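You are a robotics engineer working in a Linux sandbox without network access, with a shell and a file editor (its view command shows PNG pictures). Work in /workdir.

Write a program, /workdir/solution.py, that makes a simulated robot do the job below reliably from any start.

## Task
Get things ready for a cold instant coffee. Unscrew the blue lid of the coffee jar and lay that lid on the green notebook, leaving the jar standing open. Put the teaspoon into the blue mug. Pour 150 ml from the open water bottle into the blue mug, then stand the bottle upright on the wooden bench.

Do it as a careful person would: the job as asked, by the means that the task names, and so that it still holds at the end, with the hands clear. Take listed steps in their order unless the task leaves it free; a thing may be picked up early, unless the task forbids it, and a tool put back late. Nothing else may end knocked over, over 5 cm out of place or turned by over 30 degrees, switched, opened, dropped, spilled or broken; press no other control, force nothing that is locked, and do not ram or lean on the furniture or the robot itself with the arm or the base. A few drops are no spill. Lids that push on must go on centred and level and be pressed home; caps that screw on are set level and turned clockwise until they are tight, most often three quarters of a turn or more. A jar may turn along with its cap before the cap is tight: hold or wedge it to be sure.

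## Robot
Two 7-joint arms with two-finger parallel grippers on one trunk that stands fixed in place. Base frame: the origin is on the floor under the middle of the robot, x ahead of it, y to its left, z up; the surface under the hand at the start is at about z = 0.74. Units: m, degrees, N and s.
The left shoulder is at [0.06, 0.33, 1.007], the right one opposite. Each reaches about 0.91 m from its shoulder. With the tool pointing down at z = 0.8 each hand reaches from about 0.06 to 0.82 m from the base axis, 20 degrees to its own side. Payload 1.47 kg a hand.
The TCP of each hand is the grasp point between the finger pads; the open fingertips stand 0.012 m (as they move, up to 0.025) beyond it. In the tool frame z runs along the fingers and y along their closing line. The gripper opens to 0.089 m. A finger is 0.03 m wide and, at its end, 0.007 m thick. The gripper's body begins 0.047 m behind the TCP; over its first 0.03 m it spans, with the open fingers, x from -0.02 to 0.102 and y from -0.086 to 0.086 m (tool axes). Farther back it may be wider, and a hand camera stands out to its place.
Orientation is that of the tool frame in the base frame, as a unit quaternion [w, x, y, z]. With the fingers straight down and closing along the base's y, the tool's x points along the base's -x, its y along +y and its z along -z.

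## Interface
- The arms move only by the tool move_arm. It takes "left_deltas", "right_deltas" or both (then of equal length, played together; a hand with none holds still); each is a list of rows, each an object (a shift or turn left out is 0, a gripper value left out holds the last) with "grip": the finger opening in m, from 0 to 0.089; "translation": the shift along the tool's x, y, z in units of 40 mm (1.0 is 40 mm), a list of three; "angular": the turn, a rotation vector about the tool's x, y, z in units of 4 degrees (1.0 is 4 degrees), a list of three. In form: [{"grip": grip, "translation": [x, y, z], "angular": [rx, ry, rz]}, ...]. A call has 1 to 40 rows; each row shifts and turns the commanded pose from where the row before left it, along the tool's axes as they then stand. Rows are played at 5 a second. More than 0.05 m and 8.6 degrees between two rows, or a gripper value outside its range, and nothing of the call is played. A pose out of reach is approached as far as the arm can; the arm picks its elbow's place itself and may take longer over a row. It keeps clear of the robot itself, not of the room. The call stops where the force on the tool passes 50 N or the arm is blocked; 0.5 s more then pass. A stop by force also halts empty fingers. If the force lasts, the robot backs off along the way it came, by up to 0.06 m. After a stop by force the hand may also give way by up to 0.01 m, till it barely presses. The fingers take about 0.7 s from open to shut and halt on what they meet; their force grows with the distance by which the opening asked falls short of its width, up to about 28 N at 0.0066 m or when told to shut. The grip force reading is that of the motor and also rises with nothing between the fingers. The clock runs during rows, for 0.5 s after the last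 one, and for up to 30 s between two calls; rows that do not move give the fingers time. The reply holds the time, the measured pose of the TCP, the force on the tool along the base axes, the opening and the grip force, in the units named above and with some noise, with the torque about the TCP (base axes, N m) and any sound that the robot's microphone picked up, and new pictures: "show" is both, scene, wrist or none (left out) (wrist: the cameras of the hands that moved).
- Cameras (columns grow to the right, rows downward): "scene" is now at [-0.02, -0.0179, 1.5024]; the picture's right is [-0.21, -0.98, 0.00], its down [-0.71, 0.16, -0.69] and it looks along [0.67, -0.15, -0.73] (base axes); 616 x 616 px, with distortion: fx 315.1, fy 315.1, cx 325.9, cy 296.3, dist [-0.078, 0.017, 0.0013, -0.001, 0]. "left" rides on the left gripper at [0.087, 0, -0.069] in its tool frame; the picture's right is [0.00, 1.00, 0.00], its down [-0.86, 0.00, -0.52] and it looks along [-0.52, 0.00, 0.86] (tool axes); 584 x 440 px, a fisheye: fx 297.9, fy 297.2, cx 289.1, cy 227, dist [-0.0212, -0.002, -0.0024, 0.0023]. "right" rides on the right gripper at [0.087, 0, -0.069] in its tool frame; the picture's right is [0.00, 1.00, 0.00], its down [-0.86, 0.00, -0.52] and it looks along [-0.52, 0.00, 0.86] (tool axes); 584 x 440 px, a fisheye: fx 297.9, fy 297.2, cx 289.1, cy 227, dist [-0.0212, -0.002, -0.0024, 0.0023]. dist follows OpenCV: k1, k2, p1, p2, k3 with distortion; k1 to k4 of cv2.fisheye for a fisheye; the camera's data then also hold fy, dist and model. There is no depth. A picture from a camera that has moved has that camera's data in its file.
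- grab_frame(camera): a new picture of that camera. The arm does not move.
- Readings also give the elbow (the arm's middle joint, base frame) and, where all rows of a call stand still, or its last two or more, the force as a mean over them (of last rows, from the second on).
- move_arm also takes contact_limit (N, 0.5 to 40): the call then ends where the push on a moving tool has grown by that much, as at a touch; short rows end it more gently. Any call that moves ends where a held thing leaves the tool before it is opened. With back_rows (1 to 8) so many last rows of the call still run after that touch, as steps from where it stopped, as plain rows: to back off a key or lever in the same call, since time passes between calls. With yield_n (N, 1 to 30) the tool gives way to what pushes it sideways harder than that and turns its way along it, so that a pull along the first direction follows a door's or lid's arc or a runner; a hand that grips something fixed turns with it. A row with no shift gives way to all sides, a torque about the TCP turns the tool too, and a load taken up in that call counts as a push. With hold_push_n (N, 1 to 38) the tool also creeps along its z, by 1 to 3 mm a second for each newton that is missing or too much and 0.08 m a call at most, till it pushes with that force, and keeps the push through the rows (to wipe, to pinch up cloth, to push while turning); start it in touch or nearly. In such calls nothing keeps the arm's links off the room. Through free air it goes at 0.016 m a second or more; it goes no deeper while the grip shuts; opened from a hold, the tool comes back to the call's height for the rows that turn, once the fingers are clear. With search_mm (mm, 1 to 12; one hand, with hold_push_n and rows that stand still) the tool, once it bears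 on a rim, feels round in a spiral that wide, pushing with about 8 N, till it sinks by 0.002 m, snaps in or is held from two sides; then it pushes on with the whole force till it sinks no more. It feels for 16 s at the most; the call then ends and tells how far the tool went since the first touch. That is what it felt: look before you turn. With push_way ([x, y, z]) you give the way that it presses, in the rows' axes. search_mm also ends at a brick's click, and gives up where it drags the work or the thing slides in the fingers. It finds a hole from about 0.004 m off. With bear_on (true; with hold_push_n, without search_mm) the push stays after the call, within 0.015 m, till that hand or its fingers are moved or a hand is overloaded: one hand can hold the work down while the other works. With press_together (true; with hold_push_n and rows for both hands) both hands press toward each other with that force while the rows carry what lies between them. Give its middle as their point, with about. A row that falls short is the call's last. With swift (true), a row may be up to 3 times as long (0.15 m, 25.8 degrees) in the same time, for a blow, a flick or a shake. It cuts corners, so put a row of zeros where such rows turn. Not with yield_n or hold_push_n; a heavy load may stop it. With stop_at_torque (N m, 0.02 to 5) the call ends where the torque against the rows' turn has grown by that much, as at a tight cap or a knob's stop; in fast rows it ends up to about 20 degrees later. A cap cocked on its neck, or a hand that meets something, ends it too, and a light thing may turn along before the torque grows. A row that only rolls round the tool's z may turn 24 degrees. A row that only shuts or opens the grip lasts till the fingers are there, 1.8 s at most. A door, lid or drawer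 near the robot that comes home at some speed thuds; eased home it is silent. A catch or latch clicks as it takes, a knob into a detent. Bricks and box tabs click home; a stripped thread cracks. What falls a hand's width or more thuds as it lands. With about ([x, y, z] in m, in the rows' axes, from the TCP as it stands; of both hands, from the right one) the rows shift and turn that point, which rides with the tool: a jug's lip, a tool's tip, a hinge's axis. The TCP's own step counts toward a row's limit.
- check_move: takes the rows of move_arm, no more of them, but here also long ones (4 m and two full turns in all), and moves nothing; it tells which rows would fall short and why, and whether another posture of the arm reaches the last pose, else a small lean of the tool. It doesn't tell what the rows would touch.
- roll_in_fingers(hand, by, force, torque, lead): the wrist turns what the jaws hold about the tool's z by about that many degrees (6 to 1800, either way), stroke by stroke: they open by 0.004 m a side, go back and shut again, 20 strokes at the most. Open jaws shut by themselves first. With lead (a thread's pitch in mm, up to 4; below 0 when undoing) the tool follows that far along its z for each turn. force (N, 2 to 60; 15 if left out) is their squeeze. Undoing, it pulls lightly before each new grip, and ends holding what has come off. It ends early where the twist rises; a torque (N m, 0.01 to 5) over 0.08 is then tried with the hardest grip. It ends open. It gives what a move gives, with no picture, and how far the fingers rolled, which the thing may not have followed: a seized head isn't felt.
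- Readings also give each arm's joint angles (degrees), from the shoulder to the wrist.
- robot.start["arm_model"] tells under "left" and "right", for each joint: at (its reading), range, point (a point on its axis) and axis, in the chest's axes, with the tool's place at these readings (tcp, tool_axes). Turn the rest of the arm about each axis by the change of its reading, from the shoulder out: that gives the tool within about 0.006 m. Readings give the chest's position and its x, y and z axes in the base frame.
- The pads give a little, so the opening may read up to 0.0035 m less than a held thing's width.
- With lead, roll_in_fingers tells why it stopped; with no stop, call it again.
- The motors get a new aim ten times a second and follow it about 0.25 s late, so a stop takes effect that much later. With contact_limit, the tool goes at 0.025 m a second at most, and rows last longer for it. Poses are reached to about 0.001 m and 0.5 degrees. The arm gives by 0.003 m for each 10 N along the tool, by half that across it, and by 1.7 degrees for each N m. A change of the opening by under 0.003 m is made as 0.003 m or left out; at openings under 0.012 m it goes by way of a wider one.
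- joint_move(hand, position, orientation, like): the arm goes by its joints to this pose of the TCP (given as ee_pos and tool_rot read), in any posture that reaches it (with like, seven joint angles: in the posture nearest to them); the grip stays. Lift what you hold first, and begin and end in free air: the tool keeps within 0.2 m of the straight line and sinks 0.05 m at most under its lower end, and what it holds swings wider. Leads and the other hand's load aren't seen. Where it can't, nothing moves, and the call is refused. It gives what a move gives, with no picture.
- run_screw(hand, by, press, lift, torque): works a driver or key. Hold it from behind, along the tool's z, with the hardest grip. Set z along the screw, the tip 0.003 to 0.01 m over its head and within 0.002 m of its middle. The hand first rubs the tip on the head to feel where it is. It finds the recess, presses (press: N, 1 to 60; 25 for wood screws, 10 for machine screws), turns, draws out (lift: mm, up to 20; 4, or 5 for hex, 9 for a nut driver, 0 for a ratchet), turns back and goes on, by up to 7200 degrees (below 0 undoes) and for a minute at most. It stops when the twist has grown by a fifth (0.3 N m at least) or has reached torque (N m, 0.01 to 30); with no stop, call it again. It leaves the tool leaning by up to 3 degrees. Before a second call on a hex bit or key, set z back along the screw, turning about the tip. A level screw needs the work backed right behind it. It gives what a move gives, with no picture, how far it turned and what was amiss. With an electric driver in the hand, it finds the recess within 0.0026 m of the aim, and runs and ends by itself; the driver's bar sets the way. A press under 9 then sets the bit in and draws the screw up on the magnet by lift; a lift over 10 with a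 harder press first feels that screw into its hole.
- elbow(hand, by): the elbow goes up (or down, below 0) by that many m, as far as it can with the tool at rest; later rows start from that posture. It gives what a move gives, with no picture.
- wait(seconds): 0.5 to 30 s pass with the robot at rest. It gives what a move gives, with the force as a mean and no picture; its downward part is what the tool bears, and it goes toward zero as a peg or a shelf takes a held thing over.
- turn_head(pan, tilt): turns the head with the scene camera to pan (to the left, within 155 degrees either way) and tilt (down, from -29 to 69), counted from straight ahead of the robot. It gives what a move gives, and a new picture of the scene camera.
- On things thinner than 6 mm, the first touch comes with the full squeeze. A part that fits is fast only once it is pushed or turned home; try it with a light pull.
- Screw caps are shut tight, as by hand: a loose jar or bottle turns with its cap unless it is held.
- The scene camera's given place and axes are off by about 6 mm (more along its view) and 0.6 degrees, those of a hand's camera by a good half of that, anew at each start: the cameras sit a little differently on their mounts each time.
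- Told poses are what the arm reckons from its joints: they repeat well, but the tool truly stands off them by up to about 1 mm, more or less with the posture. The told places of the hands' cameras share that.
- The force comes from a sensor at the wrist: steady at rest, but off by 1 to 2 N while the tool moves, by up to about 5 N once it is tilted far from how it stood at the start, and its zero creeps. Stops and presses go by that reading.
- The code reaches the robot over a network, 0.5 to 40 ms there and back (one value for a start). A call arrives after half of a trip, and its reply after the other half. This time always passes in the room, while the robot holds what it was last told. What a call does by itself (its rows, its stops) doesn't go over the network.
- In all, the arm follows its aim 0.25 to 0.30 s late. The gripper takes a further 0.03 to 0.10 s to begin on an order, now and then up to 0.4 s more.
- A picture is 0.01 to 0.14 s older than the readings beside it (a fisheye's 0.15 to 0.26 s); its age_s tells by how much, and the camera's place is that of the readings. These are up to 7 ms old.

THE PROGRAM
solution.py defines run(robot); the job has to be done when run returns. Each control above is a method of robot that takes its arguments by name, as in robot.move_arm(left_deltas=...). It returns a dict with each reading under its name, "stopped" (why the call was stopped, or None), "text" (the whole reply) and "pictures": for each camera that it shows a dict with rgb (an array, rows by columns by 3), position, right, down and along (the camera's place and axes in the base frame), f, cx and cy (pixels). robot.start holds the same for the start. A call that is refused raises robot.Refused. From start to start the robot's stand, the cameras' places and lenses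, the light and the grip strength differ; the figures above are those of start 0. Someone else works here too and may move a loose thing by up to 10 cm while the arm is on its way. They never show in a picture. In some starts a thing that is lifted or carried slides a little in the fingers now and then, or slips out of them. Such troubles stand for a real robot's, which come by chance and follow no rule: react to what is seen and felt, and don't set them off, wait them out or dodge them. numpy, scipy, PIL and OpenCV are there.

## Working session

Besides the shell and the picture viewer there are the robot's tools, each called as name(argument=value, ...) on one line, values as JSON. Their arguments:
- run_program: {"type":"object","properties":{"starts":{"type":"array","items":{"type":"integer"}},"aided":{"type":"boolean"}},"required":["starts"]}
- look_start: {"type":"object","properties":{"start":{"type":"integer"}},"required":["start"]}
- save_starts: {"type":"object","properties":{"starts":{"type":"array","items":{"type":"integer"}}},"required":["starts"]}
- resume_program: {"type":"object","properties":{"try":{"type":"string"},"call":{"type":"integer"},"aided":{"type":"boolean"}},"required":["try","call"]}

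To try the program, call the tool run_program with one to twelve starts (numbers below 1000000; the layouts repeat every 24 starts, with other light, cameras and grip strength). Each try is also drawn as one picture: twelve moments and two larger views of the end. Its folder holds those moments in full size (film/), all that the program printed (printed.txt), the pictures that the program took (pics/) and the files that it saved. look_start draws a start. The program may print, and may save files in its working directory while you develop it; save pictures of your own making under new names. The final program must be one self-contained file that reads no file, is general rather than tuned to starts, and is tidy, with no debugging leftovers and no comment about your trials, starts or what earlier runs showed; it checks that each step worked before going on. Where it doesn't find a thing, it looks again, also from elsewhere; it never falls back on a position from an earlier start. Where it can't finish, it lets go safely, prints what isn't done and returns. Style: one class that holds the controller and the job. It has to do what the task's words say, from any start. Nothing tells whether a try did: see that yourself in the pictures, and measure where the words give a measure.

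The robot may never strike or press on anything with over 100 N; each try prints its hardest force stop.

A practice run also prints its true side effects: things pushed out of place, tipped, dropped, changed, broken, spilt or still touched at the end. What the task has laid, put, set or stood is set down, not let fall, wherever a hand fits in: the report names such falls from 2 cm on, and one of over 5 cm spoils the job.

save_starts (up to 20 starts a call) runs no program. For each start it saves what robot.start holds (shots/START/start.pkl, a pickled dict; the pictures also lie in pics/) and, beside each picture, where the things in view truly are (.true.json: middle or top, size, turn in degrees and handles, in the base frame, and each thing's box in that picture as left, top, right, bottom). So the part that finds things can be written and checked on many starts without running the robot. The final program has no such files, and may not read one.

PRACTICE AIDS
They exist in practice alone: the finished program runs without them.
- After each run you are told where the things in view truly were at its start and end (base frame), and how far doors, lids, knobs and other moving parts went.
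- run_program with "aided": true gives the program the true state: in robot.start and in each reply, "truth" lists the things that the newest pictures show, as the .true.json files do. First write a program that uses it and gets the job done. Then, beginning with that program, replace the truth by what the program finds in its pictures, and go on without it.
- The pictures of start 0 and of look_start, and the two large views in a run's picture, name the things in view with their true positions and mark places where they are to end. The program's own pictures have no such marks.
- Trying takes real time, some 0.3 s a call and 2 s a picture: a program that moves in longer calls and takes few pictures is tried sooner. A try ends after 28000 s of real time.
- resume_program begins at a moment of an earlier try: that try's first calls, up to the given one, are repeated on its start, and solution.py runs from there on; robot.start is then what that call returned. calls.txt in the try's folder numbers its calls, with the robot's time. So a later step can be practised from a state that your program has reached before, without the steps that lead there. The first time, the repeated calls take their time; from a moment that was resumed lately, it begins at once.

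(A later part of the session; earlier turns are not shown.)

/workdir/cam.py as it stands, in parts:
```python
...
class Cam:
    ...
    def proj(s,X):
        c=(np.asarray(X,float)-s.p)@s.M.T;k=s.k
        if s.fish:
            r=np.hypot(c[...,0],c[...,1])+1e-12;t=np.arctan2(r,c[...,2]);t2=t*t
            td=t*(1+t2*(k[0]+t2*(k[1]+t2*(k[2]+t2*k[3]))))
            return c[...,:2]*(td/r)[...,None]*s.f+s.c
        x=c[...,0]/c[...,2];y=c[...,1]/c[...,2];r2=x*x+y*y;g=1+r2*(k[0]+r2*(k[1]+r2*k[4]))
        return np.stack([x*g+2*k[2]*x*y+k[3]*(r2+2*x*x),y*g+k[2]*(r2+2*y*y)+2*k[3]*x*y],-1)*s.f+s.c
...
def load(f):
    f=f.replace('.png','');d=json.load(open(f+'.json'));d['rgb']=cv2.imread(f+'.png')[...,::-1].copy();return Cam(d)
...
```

View /workdir/v/a.png

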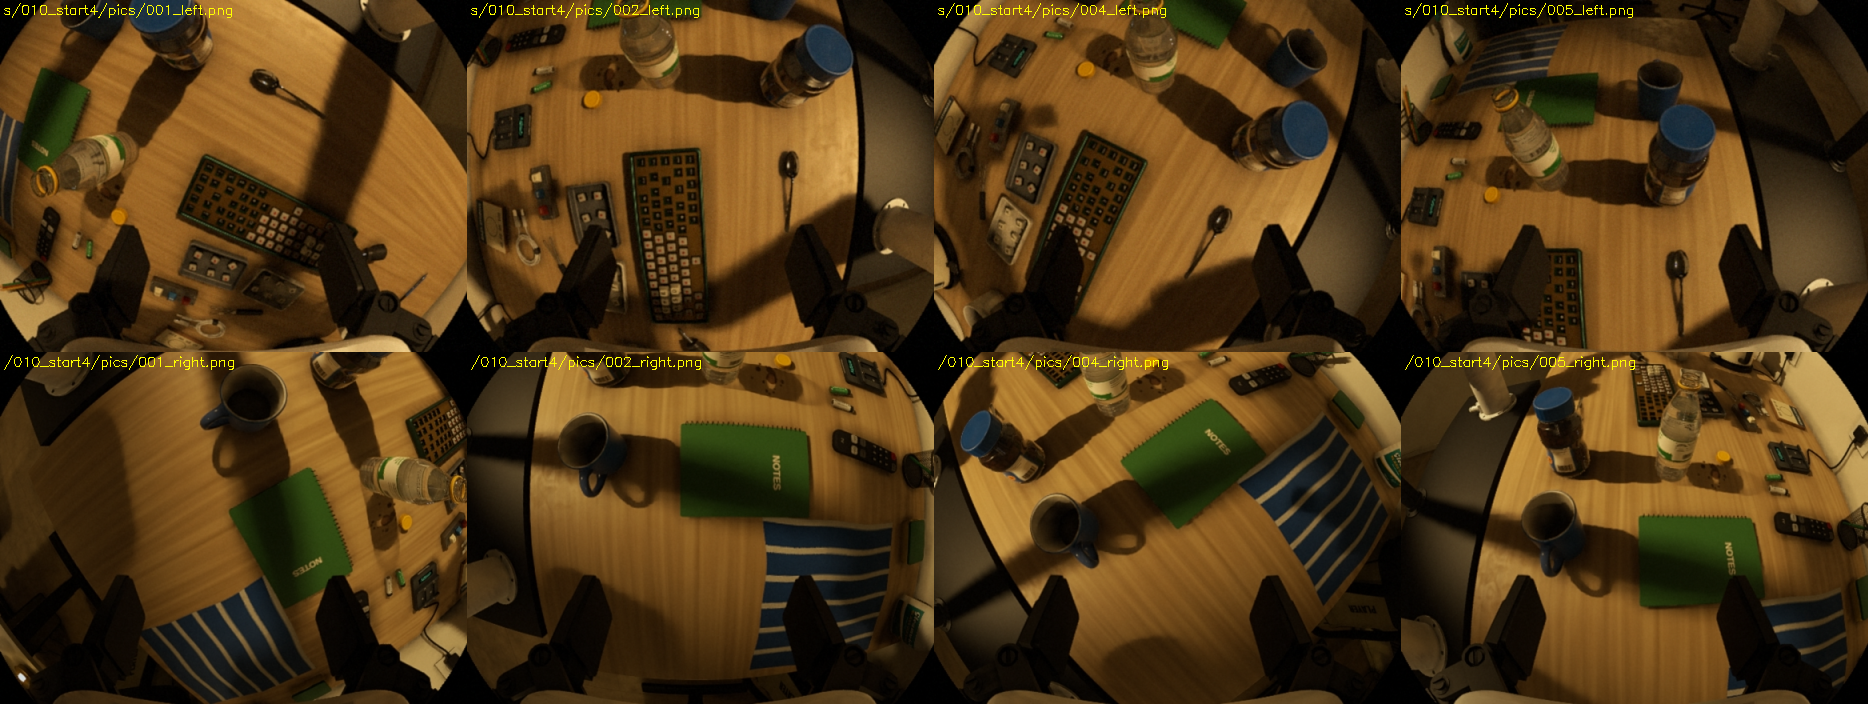

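```bash
cd /workdir && ls && cat base.py && cat cam.py && cat mont.py && cat mk.sh
```

```text
base.py
cam.py
e1.py
e2.py
e3.py
e4.py
e5.py
e6.py
e7.py
k1.py
k2.py
mk.sh
mont.py
pics
runs
shots
solution.py
start0
t1.py
tab.py
v
import numpy as np, cv2, pickle, os, sys, time
from scipy.spatial.transform import Rotation as Rot
np.set_printoptions(precision=4,suppress=True,linewidth=160)
def quat_R(q): return Rot.from_quat([q[1],q[2],q[3],q[0]]).as_matrix()
def R_quat(R):
    x,y,z,w=Rot.from_matrix(R).as_quat(); return [float(w),float(x),float(y),float(z)]
def rot(axis,deg): 
    a=np.array(axis,float); return Rot.from_rotvec(a/np.linalg.norm(a)*np.radians(deg)).as_matrix()
def frame(z,x):
    z=np.array(z,float);z/=np.linalg.norm(z);x=np.array(x,float);x=x-z*(x@z);x/=np.linalg.norm(x)
    return np.column_stack([x,np.cross(z,x),z])
DOWN=frame([0,0,-1],[-1,0,0])
def side(az,pitch=0):
    a=np.radians(az);p=np.radians(pitch)
    return frame([np.cos(a)*np.cos(p),np.sin(a)*np.cos(p),-np.sin(p)],[0,0,1])
class Arm:
    def __init__(s,m,chest,axes):
        C=np.array(axes).T
        s.at=np.array(m['at']);s.rng=np.array(m['range'])
        s.pt=np.array(m['point'])@C.T+chest; s.ax=np.array(m['axis'])@C.T; s.ax/=np.linalg.norm(s.ax,axis=1)[:,None]
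        s.tcp=C@np.array(m['tcp'])+chest; s.R=Rot.from_matrix(C@np.array(m['tool_axes']).T).as_matrix()
    def fk(s,q):
        R=np.eye(3);t=np.zeros(3);P=[];A=[]
        Rs=Rot.from_rotvec(s.ax*np.radians(q-s.at)[:,None]).as_matrix()
        for i in range(7):
            P.append(R@s.pt[i]+t);A.append(R@s.ax[i])
            t=t+R@(s.pt[i]-Rs[i]@s.pt[i]);R=R@Rs[i]
        return R@s.tcp+t,R@s.R,np.array(P),np.array(A)
    def ik(s,p,R,q0,it=60):
        q=np.array(q0,float)
        for _ in range(it):
            x,Q,P,A=s.fk(q)
            e=np.r_[p-x,0.3*Rot.from_matrix(R@Q.T).as_rotvec()]
            if np.linalg.norm(e)<2e-4: return q
            J=np.vstack([np.cross(A,x-P).T,0.3*A.T])
            dq=np.degrees(J.T@np.linalg.solve(J@J.T+1e-4*np.eye(6),e))
            dq*=min(1,15/np.abs(dq).max())
            q=np.clip(q+dq,s.rng[:,0]+3,s.rng[:,1]-3)
        return None
class Bot:
    def __init__(s,robot):
        s.r=robot;s.last=robot.start;s.n=0
    def pose(s,h): return np.array(s.last[h+'_ee_pos']),quat_R(s.last[h+'_tool_rot'])
    def call(s,name,**k):
        s.last=getattr(s.r,name)(**k);s.n+=1
        return s.last
    def rows(s,p,R,p1,R1,step=0.04,ang=7,grip=None):
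        rv=Rot.from_matrix(R.T@R1).as_rotvec();n=int(max(1,np.ceil(np.linalg.norm(p1-p)/step),np.ceil(np.degrees(np.linalg.norm(rv))/ang)))
        out=[]
        for i in range(n):
            Ri=R@Rot.from_rotvec(rv*i/n).as_matrix()
            row={'translation':list(map(float,Ri.T@(p1-p)/n/0.04)),'angular':list(map(float,np.degrees(rv)/n/4))}
            if grip is not None: row['grip']=grip
            out.append(row)
        return out
    def go(s,h,p1,R1=None,step=0.04,ang=7,grip=None,**k):
        p,R=s.pose(h)
        if R1 is None:R1=R
        rows=s.rows(p,R,np.array(p1,float),R1,step,ang,grip)
        for i in range(0,len(rows),40):
            r=s.call('move_arm',**{h+'_deltas':rows[i:i+40]},**k)
            if r['stopped']: print('STOP',r['stopped']);break
        p,R=s.pose(h)
        print(s.n,h,'at',p,'err',np.round((p-p1)*1000,1),round(np.degrees(Rot.from_matrix(R.T@R1).magnitude()),2),'q',r[h+'_joint angles'],'F',r[h+'_ft_force'],'T',r[h+'_ft_torque'],'gap',r[h+'_finger_gap'],'t',r['time'])
        return r
    def grip(s,h,g,**k):
        r=s.call('move_arm',**{h+'_deltas':[{'grip':g}]},**k)
        print(s.n,h,'grip',g,r[h+'_finger_gap'],r[h+'_grip_force'],'F',r[h+'_ft_force'],'T',r[h+'_ft_torque'],r['stopped']);return r
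    def snap(s,c):
        r=s.r.grab_frame(camera=c);s.n+=1;return r
def pourpose(M,paz,th,G,lipz,back=0.013):
    Rb=rot([0,0,1],paz)@rot([0,1,0],th)
    d=np.array([np.cos(np.radians(paz)),np.sin(np.radians(paz)),0])
    lip=np.array([M[0],M[1],lipz])-d*back
    mouth=lip-Rb@np.array([0.011,0,0])
    return mouth+Rb@G[0],Rb@G[1]
def at(p,z,d=(0,0)):return np.array([p[0]+d[0],p[1]+d[1],z])
def still(b,h,n=3,**k):
    r=b.call('move_arm',**{h+'_deltas':[{}]*n},**k);print('still',b.n,r['time'],r[h+'_mean force'],r[h+'_ft_torque'],r[h+'_ee_pos']);return r
def weigh(b,h,s=2):
    r=b.call('wait',seconds=s);print('weigh',b.n,r['time'],r[h+'_mean force'],r[h+'_ft_torque'],r[h+'_finger_gap'],[(k,v) for k,v in r.items() if 'sound' in k or 'hear' in k]);return r
def follow(b,h,poses,start,**k):
    rows=[];p,R=start
    for p1,R1 in poses:
        rows+=b.rows(p,R,p1,R1);p,R=p1,R1
    r=b.call('move_arm',**{h+'_deltas':rows},**k)
    if r['stopped']:print('STOP',r['stopped'])
    return r
CAM=np.array([0.087,0,-0.069])
def look(cam,target,up=None,az=None):
    # tool pose that puts the camera at cam, looking at target
    d=np.array(target,float)-cam;d/=np.linalg.norm(d)
    if az is None: az=np.degrees(np.arctan2(d[1],d[0]))
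    dep=np.degrees(np.arcsin(-d[2]))
    R=side(az,dep-31.2)
    return cam-R@CAM,R
import numpy as np, cv2, json
class Cam:
    def __init__(s,d):
        s.rgb=d['rgb'];s.p=np.array(d['position'],float)
        M=np.array([d['right'],d['down'],d['along']],float);u,_,v=np.linalg.svd(M);s.M=u@v
        s.f=np.array([d['f'],d.get('fy',d['f'])]);s.c=np.array([d['cx'],d['cy']]);s.k=np.array(d.get('dist',[0]*5),float);s.fish=d.get('model')=='fisheye'
    def proj(s,X):
        c=(np.asarray(X,float)-s.p)@s.M.T;k=s.k
        if s.fish:
            r=np.hypot(c[...,0],c[...,1])+1e-12;t=np.arctan2(r,c[...,2]);t2=t*t
            td=t*(1+t2*(k[0]+t2*(k[1]+t2*(k[2]+t2*k[3]))))
            return c[...,:2]*(td/r)[...,None]*s.f+s.c
        x=c[...,0]/c[...,2];y=c[...,1]/c[...,2];r2=x*x+y*y;g=1+r2*(k[0]+r2*(k[1]+r2*k[4]))
        return np.stack([x*g+2*k[2]*x*y+k[3]*(r2+2*x*x),y*g+k[2]*(r2+2*y*y)+2*k[3]*x*y],-1)*s.f+s.c
    def ray(s,uv):
        m=(np.asarray(uv,float)-s.c)/s.f;k=s.k
        if s.fish:
            td=np.linalg.norm(m,axis=-1)+1e-12;t=td.copy()
            for _ in range(8):
                t2=t*t;t=td/(1+t2*(k[0]+t2*(k[1]+t2*(k[2]+t2*k[3]))))
            c=np.concatenate([m*(np.sin(t)/td)[...,None],np.cos(t)[...,None]],-1)
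        else:
            K=np.array([[s.f[0],0,s.c[0]],[0,s.f[1],s.c[1]],[0,0,1]])
            n=cv2.undistortPoints(np.asarray(uv,float).reshape(-1,1,2),K,k).reshape(m.shape)
            c=np.concatenate([n,np.ones(m.shape[:-1]+(1,))],-1);c/=np.linalg.norm(c,axis=-1,keepdims=True)
        return c@s.M
    def plane(s,uv,z):
        d=s.ray(uv);return s.p+d*((z-s.p[2])/d[...,2])[...,None]
    def sample(s,X):
        uv=s.proj(X).astype(np.float32);return cv2.remap(s.rgb,uv[...,0],uv[...,1],cv2.INTER_CUBIC)
def load(f):
    f=f.replace('.png','');d=json.load(open(f+'.json'));d['rgb']=cv2.imread(f+'.png')[...,::-1].copy();return Cam(d)
def sideview(c,ax,z0=0.72,z1=0.97,w=0.06,res=0.00025,gam=0.7,grid=True):
    d=np.array([ax[0]-c.p[0],ax[1]-c.p[1],0]);d/=np.linalg.norm(d);r=np.array([d[1],-d[0],0])
    u=np.arange(-w,w,res);z=np.arange(z1,z0,-res)
    X=np.array([ax[0],ax[1],0])+u[None,:,None]*r+z[:,None,None]*np.array([0,0,1])
    im=(255*(c.sample(X)/255.)**gam).astype(np.uint8)[...,::-1].copy()
    if grid:
      for zz in np.arange(np.ceil(z0*100)/100,z1,0.01):
        y=int((z1-zz)/res);cv2.line(im,(0,y),(14,y),(0,255,255),1);cv2.putText(im,'%.2f'%zz,(16,y+4),0,0.4,(0,255,255),1)
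        for uu in np.arange(-0.05,0.051,0.01): cv2.circle(im,(int((uu+w)/res),y),1,(0,0,255),-1)
    return im
def topview(c,ctr,z,w=0.08,res=0.00025,gam=0.7):
    u=np.arange(w,-w,-res)
    X=np.stack(np.broadcast_arrays(ctr[0]+u[:,None],ctr[1]+u[None,:],z),-1)
    im=(255*(c.sample(X)/255.)**gam).astype(np.uint8)[...,::-1].copy()
    for a in np.arange(0,2*w,0.01):
        for b in np.arange(0,2*w,0.01): cv2.circle(im,(int(a/res),int(b/res)),1,(0,0,255),-1)
    return im
import sys,cv2,numpy as np
def mont(files,cols,out,scale=1.0):
    ims=[cv2.imread(f) for f in files]
    ims=[cv2.resize(i,None,fx=scale,fy=scale,interpolation=cv2.INTER_AREA if scale<1 else cv2.INTER_CUBIC) for i in ims]
    h=max(i.shape[0] for i in ims);w=max(i.shape[1] for i in ims)
    rows=(len(ims)+cols-1)//cols
    M=np.zeros((h*rows,w*cols,3),np.uint8)
    for k,i in enumerate(ims):
        M[k//cols*h:k//cols*h+i.shape[0],k%cols*w:k%cols*w+i.shape[1]]=i
        cv2.putText(M,files[k][-30:],(k%cols*w+3,k//cols*h+14),0,0.45,(0,255,255),1)
    cv2.imwrite(out,M)
if __name__=='__main__':
    mont(sys.argv[4:],int(sys.argv[2]),sys.argv[1],float(sys.argv[3]))
#!/bin/bash
cat base.py "$1" > solution.py
```

```bash
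cd /workdir && cat e7.py && ls runs && ls runs/010_start0 runs/010_start0/pics && cat runs/010_start0/pics/$(ls runs/010_start0/pics | grep json | sed -n 5p)
```

```text
def both(b,L,R,n=2):
    rl=b.rows(*b.pose('left'),np.array(L[0],float),L[1],0.035,6);rr=b.rows(*b.pose('right'),np.array(R[0],float),R[1],0.035,6)
    m=max(len(rl),len(rr))+n
    r=b.call('move_arm',left_deltas=rl+[{}]*(m-len(rl)),right_deltas=rr+[{}]*(m-len(rr)),show='wrist')
    print(r['stopped'],r['left_joint angles'],r['right_joint angles'],np.array(r['left_ee_pos'])-L[0],np.array(r['right_ee_pos'])-R[0])
def run(robot):
    b=Bot(robot)
    both(b,([0.46,0.22,1.03],side(-150,75)),([0.47,-0.2,1.03],side(150,75)))
    both(b,([0.48,0.24,1.02],side(-90,65)),([0.50,-0.24,1.02],side(90,65)))
    both(b,([0.42,0.22,1.02],side(-60,60)),([0.42,-0.24,1.02],side(50,55)))
    both(b,([0.40,0.22,1.0],side(-90,35)),([0.46,-0.24,1.0],side(90,35)))
004_start24
005_start2
006_start2
007_start2
008_start2
009_start2
010_start0
010_start1
010_start13
010_start2
010_start4
010_start9
runs/010_start0:
calls.txt
film
film.png
pics
printed.txt
solution.py

runs/010_start0/pics:
000_left.json
000_left.png
000_right.json
000_right.png
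000_scene.json
000_scene.png
001_left.json
001_left.png
001_right.json
001_right.png
002_left.json
002_left.png
002_right.json
002_right.png
004_left.json
004_left.png
004_right.json
004_right.png
005_left.json
005_left.png
005_right.json
005_right.png
{"position": [0.4127, -0.1684, 1.1185], "right": [0.4983, 0.867, 0.0033], "down": [0.8317, -0.4791, 0.2804], "along": [0.2448, -0.1369, -0.9598], "f": 297.9, "cx": 289.1, "cy": 227.0, "fy": 297.2, "dist": [-0.0212, -0.002, -0.0024, 0.0023], "model": "fisheye", "age_s": 0.193}
```

```bash
cd /workdir && python3 mont.py v/m1.png 3 1.0 runs/010_start1/pics/000_scene.png runs/010_start1/pics/000_left.png runs/010_start1/pics/000_right.png runs/010_start1/pics/00[1245]_left.png runs/010_start1/pics/00[1245]_right.png && ls runs/010_start1/pics
```

```text
000_left.json
000_left.png
000_right.json
000_right.png
000_scene.json
000_scene.png
001_left.json
001_left.png
001_right.json
001_right.png
002_left.json
002_left.png
002_right.json
002_right.png
004_left.json
004_left.png
004_right.json
004_right.png
005_left.json
005_left.png
005_right.json
005_right.png
```

View /workdir/v/m1.png

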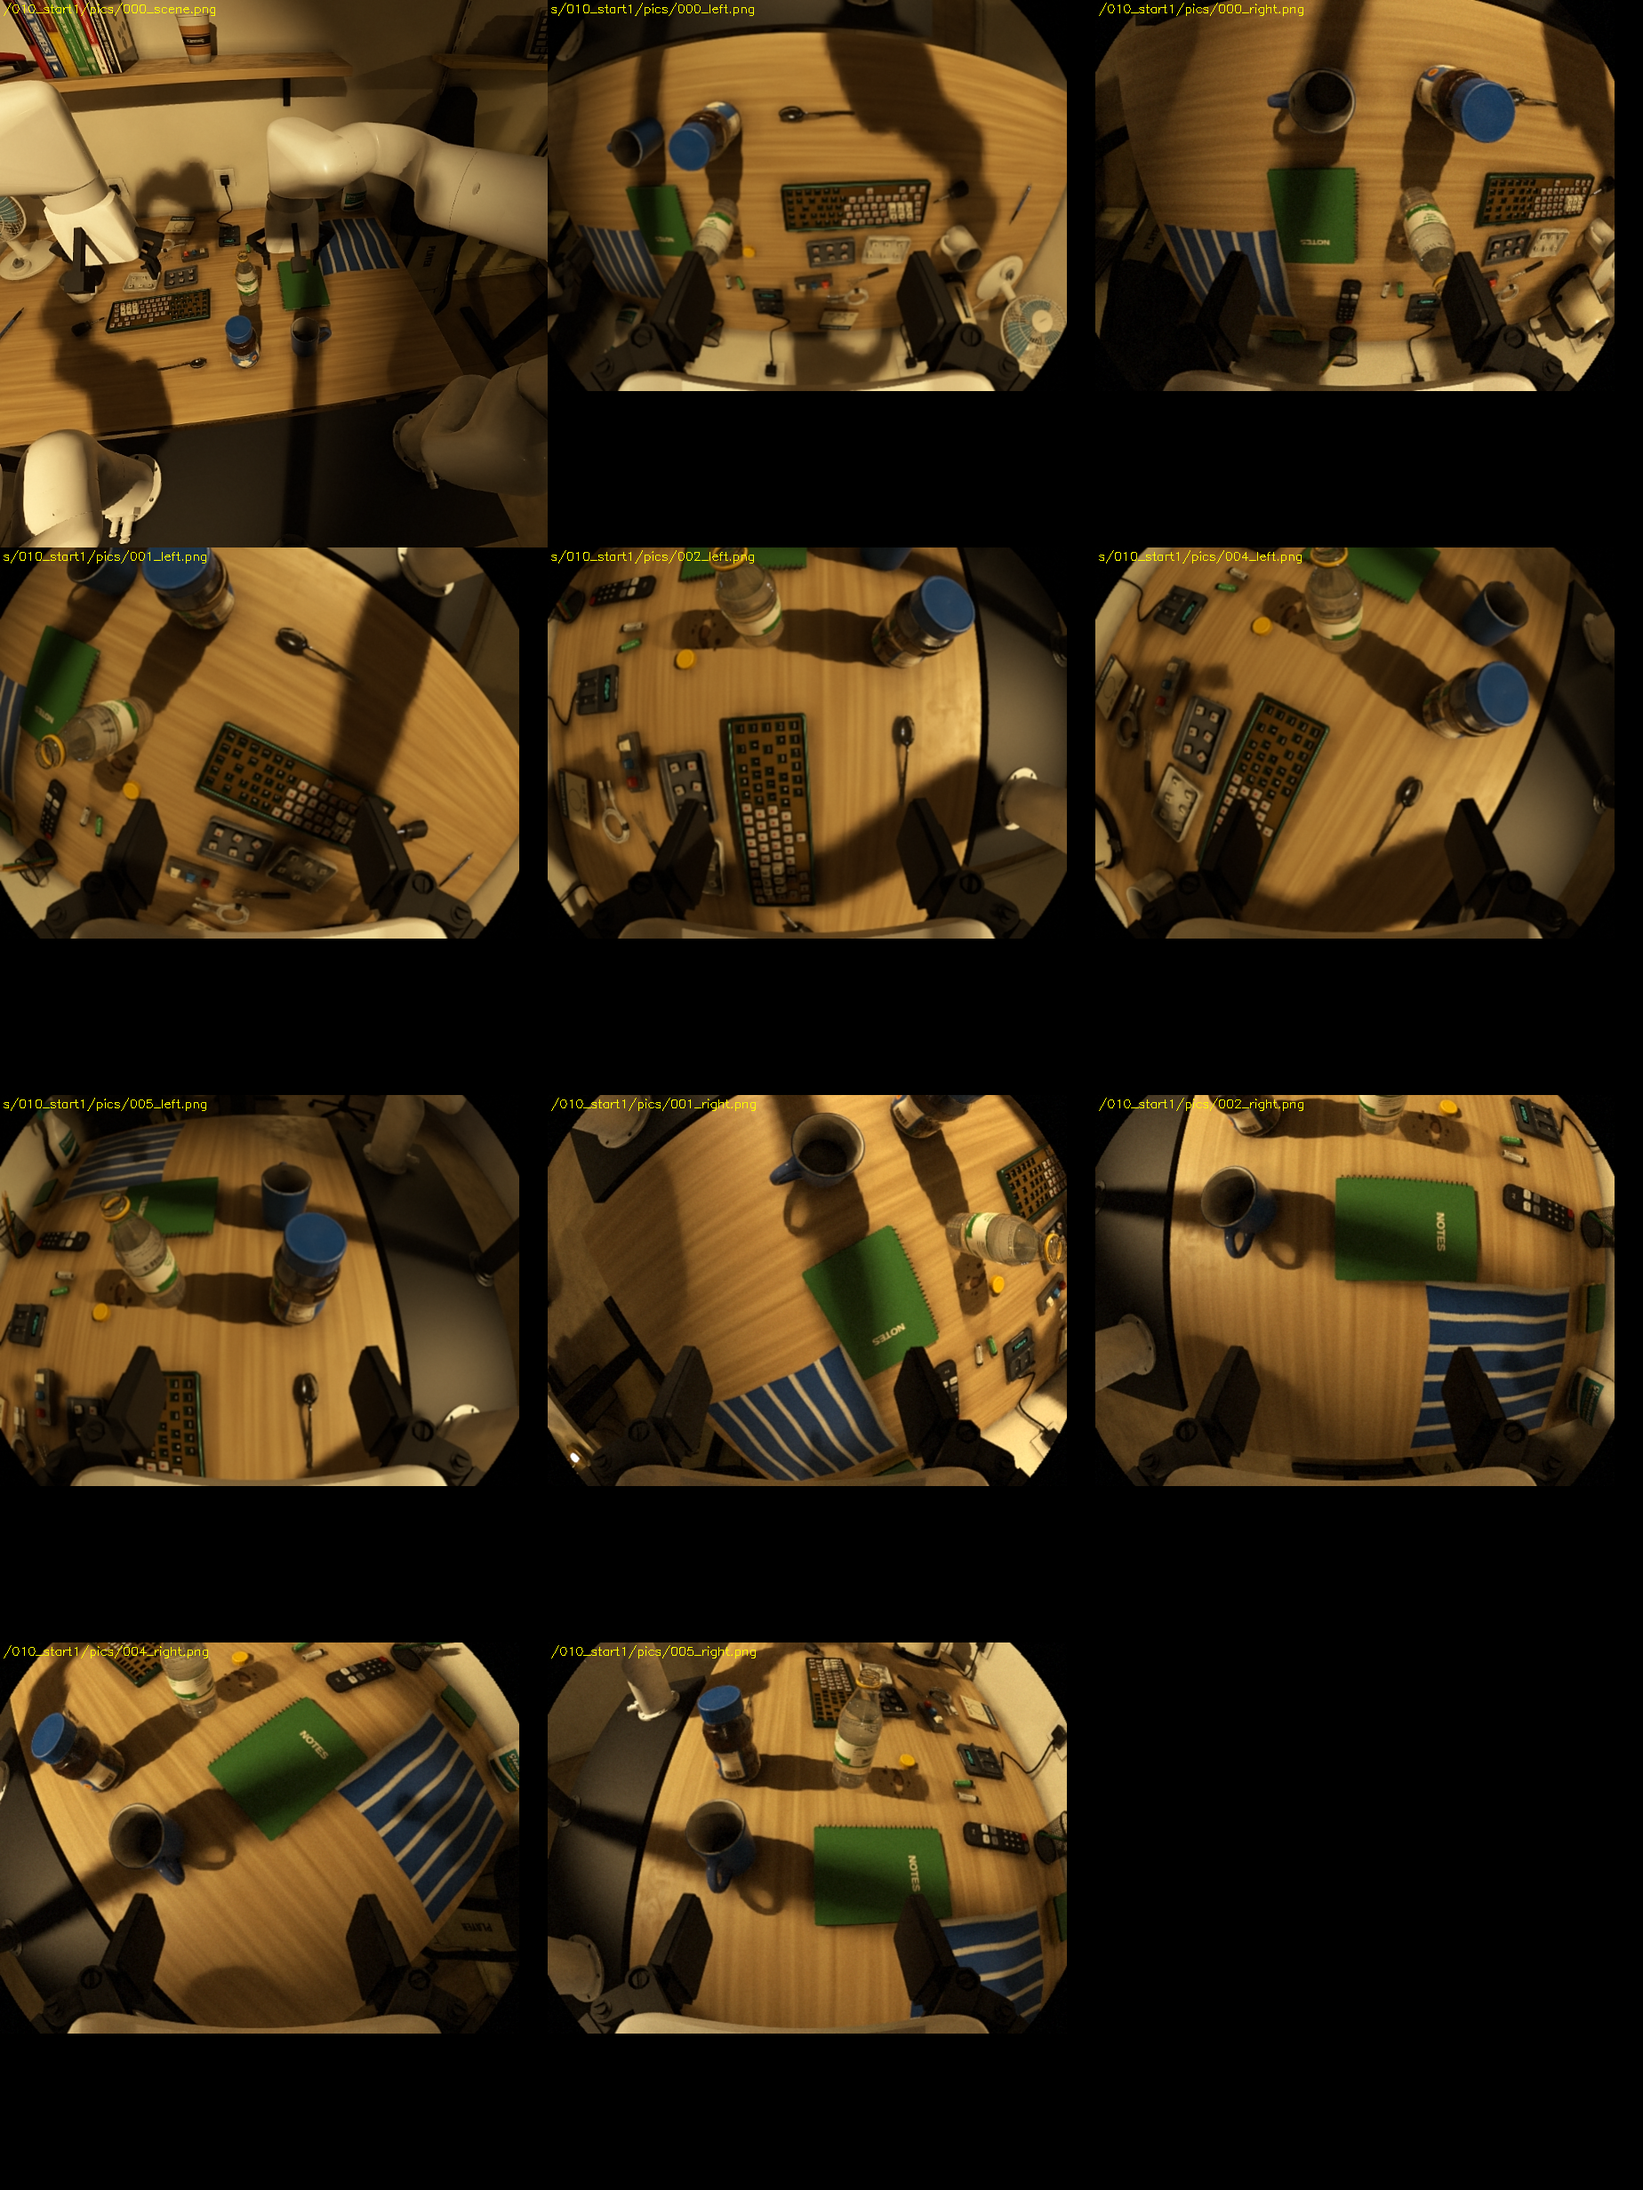

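```bash
cd /workdir && cat shots/1/pics/000_left.true.json | head -c 1500; echo; cat > cal1.py <<'E'
import numpy as np,cv2,glob,sys,time,itertools
from cam import *
from scipy.spatial.transform import Rotation as Rot
from scipy.optimize import least_squares
np.set_printoptions(precision=2,suppress=True,linewidth=160)
def feats(c):
    xs=np.arange(0.2,0.85,0.001);ys=np.arange(-0.5,0.55,0.001)
    X=np.stack(np.broadcast_arrays(xs[:,None],ys[None,:],0.745),-1)
    uv=c.proj(X).astype(np.float32)
    g=cv2.remap(cv2.cvtColor(c.rgb,cv2.COLOR_RGB2GRAY),uv[...,0],uv[...,1],cv2.INTER_CUBIC)
    g=(255*(g/255.)**0.6).astype(np.uint8)
    d=X-c.p;r=np.linalg.norm(d,axis=-1)
    ok=(uv[...,0]>15)&(uv[...,0]<569)&(uv[...,1]>8)&(uv[...,1]<410)&(-d[...,2]/r>0.55)
    k,des=cv2.SIFT_create(contrastThreshold=0.015).detectAndCompute(g,ok.astype(np.uint8))
    keep=[i for i,a in enumerate(k) if a.size<14]
    P=np.array([[0.2+k[i].pt[1]*0.001,-0.5+k[i].pt[0]*0.001,0.745] for i in keep])
    d=P-c.p;d/=np.linalg.norm(d,axis=1)[:,None]
    return P,des[keep],d@c.M.T
def calibrate(views):
    F=[feats(c) for h,c in views];rows=[]
    for i,j in itertools.combinations(range(len(views)),2):
        if np.linalg.norm(views[i][1].p-views[j][1].p)<0.03: continue
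        near=(np.linalg.norm(F[i][0][:,None]-F[j][0][None],axis=-1)<0.025).astype(np.uint8)
        for m in cv2.BFMatcher().knnMatch(F[i][1],F[j][1],2,near):
            if len(m)==2 and m[0].distance<min(0.7*m[1].distance,260):
                rows.append((i,j,*F[i][2][m[0].queryIdx],*F[j][2][m[0].trainIdx]))
    rows=np.array(rows);I=rows[:,0].astype(int);J=rows[:,1].astype(int)
    P=np.array([c.p for h,c in views]);M=np.array([c.M for h,c in views]);H=np.array([h for h,c in views])
    def res(x):
        x=x.reshape(2,6)
        p=P+np.einsum('ni,nij->nj',x[H,:3]*0.001,M);m=Rot.from_rotvec(np.radians(x[H,3:])).as_matrix()@M
        a=np.einsum('ni,nij->nj',rows[:,2:5],m[I]);b=np.einsum('ni,nij->nj',rows[:,5:8],m[J])
        n=np.cross(a,b);n/=np.linalg.norm(n,axis=1)[:,None]
        return ((p[I]-p[J])*n).sum(1)*1000
    x=np.zeros(12);sig=np.tile([3,3,3,.3,.3,.3],2)
    for s in (4,2,1,0.6,0.6):
        w=1/(1+(res(x)/s)**2)
        r=least_squares(lambda x:np.r_[np.sqrt(w)*res(x)/1.5,x/sig],x);x=r.x
    cov=np.linalg.inv(r.jac.T@r.jac)
    e=res(x)
    return x.reshape(2,6),len(rows),np.median(np.abs(res(x*0))),np.median(np.abs(e)),np.sqrt(np.diag(cov)).reshape(2,6)
def fix(c,x):
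    c.p=c.p+x[:3]*0.001@c.M;c.M=Rot.from_rotvec(np.radians(x[3:])).as_matrix()@c.M;return c
if __name__=='__main__':
  for s in (0,1,2,4,9,13):
    fs=sorted(glob.glob(f'runs/010_start{s}/pics/*t.png'))
    views=[(int('right' in f),load(f)) for f in fs]
    t=time.time();x,n,m0,m1,sd=calibrate(views)
    print(s,n,round(m0,2),round(m1,2),round(time.time()-t,1));print(np.c_[x,sd])
E
python3 cal1.py
```

```text
{"time_s": 0.0, "things": [{"name": "coffee jar", "centre": [0.34, 0.07, 0.821], "size": [0.08, 0.08, 0.163], "yaw": -90.0, "tilt": 0, "foot_top_z": [0.74, 0.903], "box": [146, 111, 220, 184]}, {"name": "teaspoon", "centre": [0.33, 0.25, 0.747], "size": [0.14, 0.029, 0.014], "yaw": -90.0, "tilt": 0, "foot_top_z": [0.74, 0.754], "handles": [[0.33, 0.269, 0.747]], "box": [260, 120, 346, 137]}, {"name": "mug", "centre": [0.35, -0.118, 0.787], "size": [0.116, 0.078, 0.095], "yaw": -90.0, "tilt": 0, "foot_top_z": [0.74, 0.835], "handles": [[0.35, -0.172, 0.795]], "box": [64, 128, 134, 192]}, {"name": "water bottle", "centre": [0.54, 0.05, 0.846], "size": [0.064, 0.064, 0.213], "yaw": -90.0, "tilt": 0, "foot_top_z": [0.74, 0.953], "box": [161, 222, 217, 307]}, {"name": "work bench", "top": [0.735, 0.27, 0.74], "size": [1.54, 0.59], "yaw": -90.0, "box": [-20, 108, 610, 313]}, {"name": "lid", "centre": [0.34, 0.07, 0.893], "size": [0.066, 0.065, 0.026], "yaw": -90.0, "tilt": 0, "foot_top_z": [0.88, 0.906], "box": [134, 136, 192, 194]}, {"name": "notebook", "centre": [0.58, -0.13, 0.747], "size": [0.155, 0.21, 0.013], "yaw": -90.0, "tilt": 0, "foot_top_z": [0.74, 0.754], "box": [87, 207, 165, 291]}]}
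0 6136 3.08 0.74 7.5
[[-1.26 -0.87  6.64 -0.14 -0.28  0.32  0.22  0.23  0.21  0.03  0.03  0.02]
 [ 2.85 -3.46 -5.68 -0.03  0.13 -0.21  0.26  0.23  0.28  0.03  0.03  0.02]]
1 3417 1.45 0.73 4.2
[[-1.51 -1.96  1.36  0.07 -0.12 -0.41  0.29  0.32  0.3   0.04  0.04  0.03]
 [ 2.26 -0.73  1.82  0.1   0.01  0.03  0.33  0.26  0.33  0.03  0.03  0.02]]
2 4319 2.62 0.88 4.3
[[ 5.15  1.79  1.83 -0.3   0.48 -0.44  0.24  0.28  0.25  0.03  0.03  0.03]
 [ 4.38 -3.28  6.    0.38  0.08 -0.39  0.32  0.27  0.33  0.03  0.03  0.02]]
4 4487 2.59 0.88 6.4
[[-1.62 -0.79  4.75  0.13  0.06 -0.49  0.26  0.3   0.28  0.04  0.04  0.03]
 [ 1.59  0.71  7.36  0.34 -0.29  0.12  0.33  0.25  0.33  0.03  0.04  0.02]]
9 5184 2.75 0.77 5.2
[[ 0.15  1.35  3.46  0.17  0.06 -0.03  0.24  0.27  0.23  0.03  0.03  0.03]
 [ 2.94 -3.7   1.06 -0.03  0.3  -0.23  0.34  0.28  0.34  0.03  0.04  0.02]]
13 5656 2.5 1.04 11.8
[[ 0.25 -0.11 -0.5  -0.08 -0.13 -0.24  0.27  0.3   0.27  0.04  0.04  0.02]
 [-2.89  0.71 -1.03 -0.33 -0.63  0.34  0.28  0.23  0.3   0.03  0.03  0.02]]
```

```bash
cd /workdir && cat > cal2.py <<'E'
from cal1 import *
def matches(views):
    F=[feats(c) for h,c in views];rows=[]
    for i,j in itertools.combinations(range(len(views)),2):
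        if np.linalg.norm(views[i][1].p-views[j][1].p)<0.03: continue
        near=(np.linalg.norm(F[i][0][:,None]-F[j][0][None],axis=-1)<0.025).astype(np.uint8)
        for m in cv2.BFMatcher().knnMatch(F[i][1],F[j][1],2,near):
            if len(m)==2 and m[0].distance<min(0.7*m[1].distance,260):
                rows.append((i,j,*F[i][2][m[0].queryIdx],*F[j][2][m[0].trainIdx],m[0].distance,*F[i][0][m[0].queryIdx][:2]))
    return np.array(rows)
for s in (1,2,13):
    fs=sorted(glob.glob(f'runs/010_start{s}/pics/*t.png'))
    views=[(int('right' in f),load(f)) for f in fs]
    rows=matches(views);I=rows[:,0].astype(int);J=rows[:,1].astype(int)
    P=np.array([c.p for h,c in views]);M=np.array([c.M for h,c in views]);H=np.array([h for h,c in views]);n=len(views)
    def res(x):
        y=x[12:12+6*n].reshape(n,6);k=x[12+6*n:].reshape(2,2);x=x[:12].reshape(2,6)
        p=P+np.einsum('ni,nij->nj',(x[H,:3]+y[:,:3])*0.001,M);m=Rot.from_rotvec(np.radians(x[H,3:]+y[:,3:])).as_matrix()@M
        def ray(c,I):
            r=np.hypot(c[:,0],c[:,1]);t=np.arctan2(r,c[:,2]);t=t*(1+0.01*k[H[I],0]+0.01*k[H[I],1]*t*t)
            return np.einsum('ni,nij->nj',np.c_[c[:,:2]*(np.sin(t)/r)[:,None],np.cos(t)],m[I])
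        a=ray(rows[:,2:5],I);b=ray(rows[:,5:8],J)
        nn=np.cross(a,b);nn/=np.linalg.norm(nn,axis=1)[:,None]
        return ((p[I]-p[J])*nn).sum(1)*1000
    for name,sv,sk in (('base',1e-3,1e-3),('lens',1e-3,1),('view',1,1e-3),('both',1,1)):
        sig=np.r_[np.tile([3,3,3,.3,.3,.3],2),np.tile([.7,.7,.7,.1,.1,.1],n)*sv,[sk]*4];x=sig*0
        for sc in (4,2,1,0.6,0.6):
            w=1/(1+(res(x)/sc)**2)
            x=least_squares(lambda x:np.r_[np.sqrt(w)*res(x)/1.5,x/sig],x,x_scale=sig,max_nfev=3).x
        e=np.abs(res(x))
        print(s,name,np.median(e).round(2),[np.median(e[(rows[:,8]>a)&(rows[:,8]<a+50)]).round(2) for a in (50,100,150,200)],x[:12],x[-4:])
        if name=='view':print(x[12:-4].reshape(n,6))
E
python3 cal2.py
```

```text
1 base 0.73 [np.float64(0.5), np.float64(0.57), np.float64(0.71), np.float64(1.11)] [-1.51 -1.96  1.36  0.07 -0.12 -0.41  2.26 -0.73  1.82  0.1   0.01  0.03] [0. 0. 0. 0.]
1 lens 0.73 [np.float64(0.48), np.float64(0.57), np.float64(0.69), np.float64(1.11)] [-1.9  -2.11  2.46  0.1  -0.17 -0.4   2.37 -1.02  2.09  0.14  0.02  0.03] [ 0.06  0.35 -0.    0.17]
1 view 0.66 [np.float64(0.35), np.float64(0.47), np.float64(0.63), np.float64(1.04)] [-0.13 -1.09  1.76 -0.06  0.01 -0.35  2.   -0.91  1.55  0.12 -0.    0.09] [0. 0. 0. 0.]
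[[ 0.09  0.18 -0.01  0.05  0.01  0.06]
 [ 0.15 -0.05  0.23  0.02 -0.02  0.03]
 [-0.34 -0.31  0.07 -0.05 -0.01 -0.05]
 [-0.07  0.18 -0.07  0.02 -0.03 -0.  ]
 [ 0.02  0.02 -0.   -0.03 -0.01 -0.02]
 [ 0.12  0.02 -0.07 -0.03 -0.    0.  ]
 [ 0.17  0.14  0.16  0.01  0.03  0.  ]
 [-0.17  0.02 -0.05  0.    0.03 -0.03]
 [ 0.05 -0.09 -0.12  0.02 -0.02 -0.02]
 [ 0.08 -0.22  0.05  0.    0.02  0.01]]
1 both 0.65 [np.float64(0.37), np.float64(0.47), np.float64(0.62), np.float64(1.03)] [-0.58 -1.31  1.2  -0.03 -0.04 -0.34  2.15 -1.15  0.9   0.15  0.01  0.08] [-0.28  0.36 -0.21  0.2 ]
2 base 0.88 [np.float64(0.55), np.float64(0.75), np.float64(0.91), np.float64(1.08)] [ 5.12  1.77  1.81 -0.3   0.48 -0.44  4.35 -3.21  5.99  0.38  0.07 -0.39] [-0. -0. -0. -0.]
2 lens 0.88 [np.float64(0.55), np.float64(0.74), np.float64(0.91), np.float64(1.07)] [ 5.16  1.67  0.36 -0.29  0.48 -0.44  4.24 -3.04  5.76  0.35  0.06 -0.4 ] [-0.39  0.17 -0.   -0.15]
2 view 0.6 [np.float64(0.42), np.float64(0.48), np.float64(0.62), np.float64(0.74)] [ 4.23  1.31  0.79 -0.29  0.38 -0.4   4.17 -1.7   5.68  0.19  0.08 -0.38] [ 0.  0. -0. -0.]
[[-0.3  -0.08 -0.2   0.02  0.05  0.04]
 [-0.05  0.5  -0.22  0.08  0.   -0.05]
 [-0.1  -0.08 -0.04 -0.03 -0.01  0.1 ]
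 [ 0.08  0.18  0.08 -0.01 -0.01  0.01]
 [-0.11  0.06  0.07  0.01 -0.    0.08]
 [-0.05 -0.23  0.12 -0.01  0.03 -0.01]
 [ 0.53  0.28  0.08 -0.    0.   -0.38]
 [ 0.12 -0.29  0.34  0.01  0.02 -0.05]
 [ 0.2  -0.11  0.13 -0.02 -0.    0.11]
 [ 0.14 -0.26 -0.01 -0.05 -0.04  0.05]]
2 both 0.6 [np.float64(0.43), np.float64(0.48), np.float64(0.61), np.float64(0.72)] [ 3.71  1.11  1.42 -0.27  0.3  -0.35  4.16 -1.85  3.81  0.21  0.07 -0.35] [ 0.04  0.23 -0.4   0.14]
13 base 1.03 [np.float64(0.84), np.float64(0.88), np.float64(0.99), np.float64(1.29)] [ 0.25 -0.11 -0.5  -0.08 -0.13 -0.24 -2.89  0.71 -1.03 -0.33 -0.63  0.34] [-0.  0.  0. -0.]
13 lens 1.01 [np.float64(0.83), np.float64(0.86), np.float64(0.98), np.float64(1.23)] [ 0.52 -0.16 -2.12 -0.07 -0.09 -0.24 -3.25  1.09  2.49 -0.39 -0.67  0.34] [-0.39  0.17  0.9  -0.55]
13 view 0.86 [np.float64(0.66), np.float64(0.64), np.float64(0.83), np.float64(1.12)] [-0.78  0.01  1.04 -0.14 -0.18 -0.29 -2.24  0.46  0.37 -0.37 -0.5   0.26] [ 0.  0. -0.  0.]
[[-0.23 -0.05 -0.23 -0.01  0.04  0.03]
 [ 0.02  0.17 -0.3  -0.    0.01  0.03]
 [-0.1   0.06 -0.12  0.02 -0.01  0.03]
 [ 0.15  0.41 -0.1  -0.01 -0.04 -0.01]
 [-0.04 -0.33 -0.1  -0.02 -0.02 -0.02]
 [-0.23 -0.1   0.1  -0.01  0.02  0.04]
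 [ 0.48  0.13  0.38 -0.04 -0.03 -0.06]
 [-0.32 -0.31  0.38  0.01  0.06 -0.02]
 [-0.15  0.19  0.12  0.03 -0.   -0.01]
 [ 0.25 -0.14 -0.06 -0.03 -0.1  -0.01]]
13 both 0.86 [np.float64(0.67), np.float64(0.64), np.float64(0.84), np.float64(1.13)] [-1.   -0.16 -0.08 -0.12 -0.2  -0.27 -2.13  0.35 -0.15 -0.36 -0.49  0.27] [-0.36  0.28 -0.17  0.11]
```

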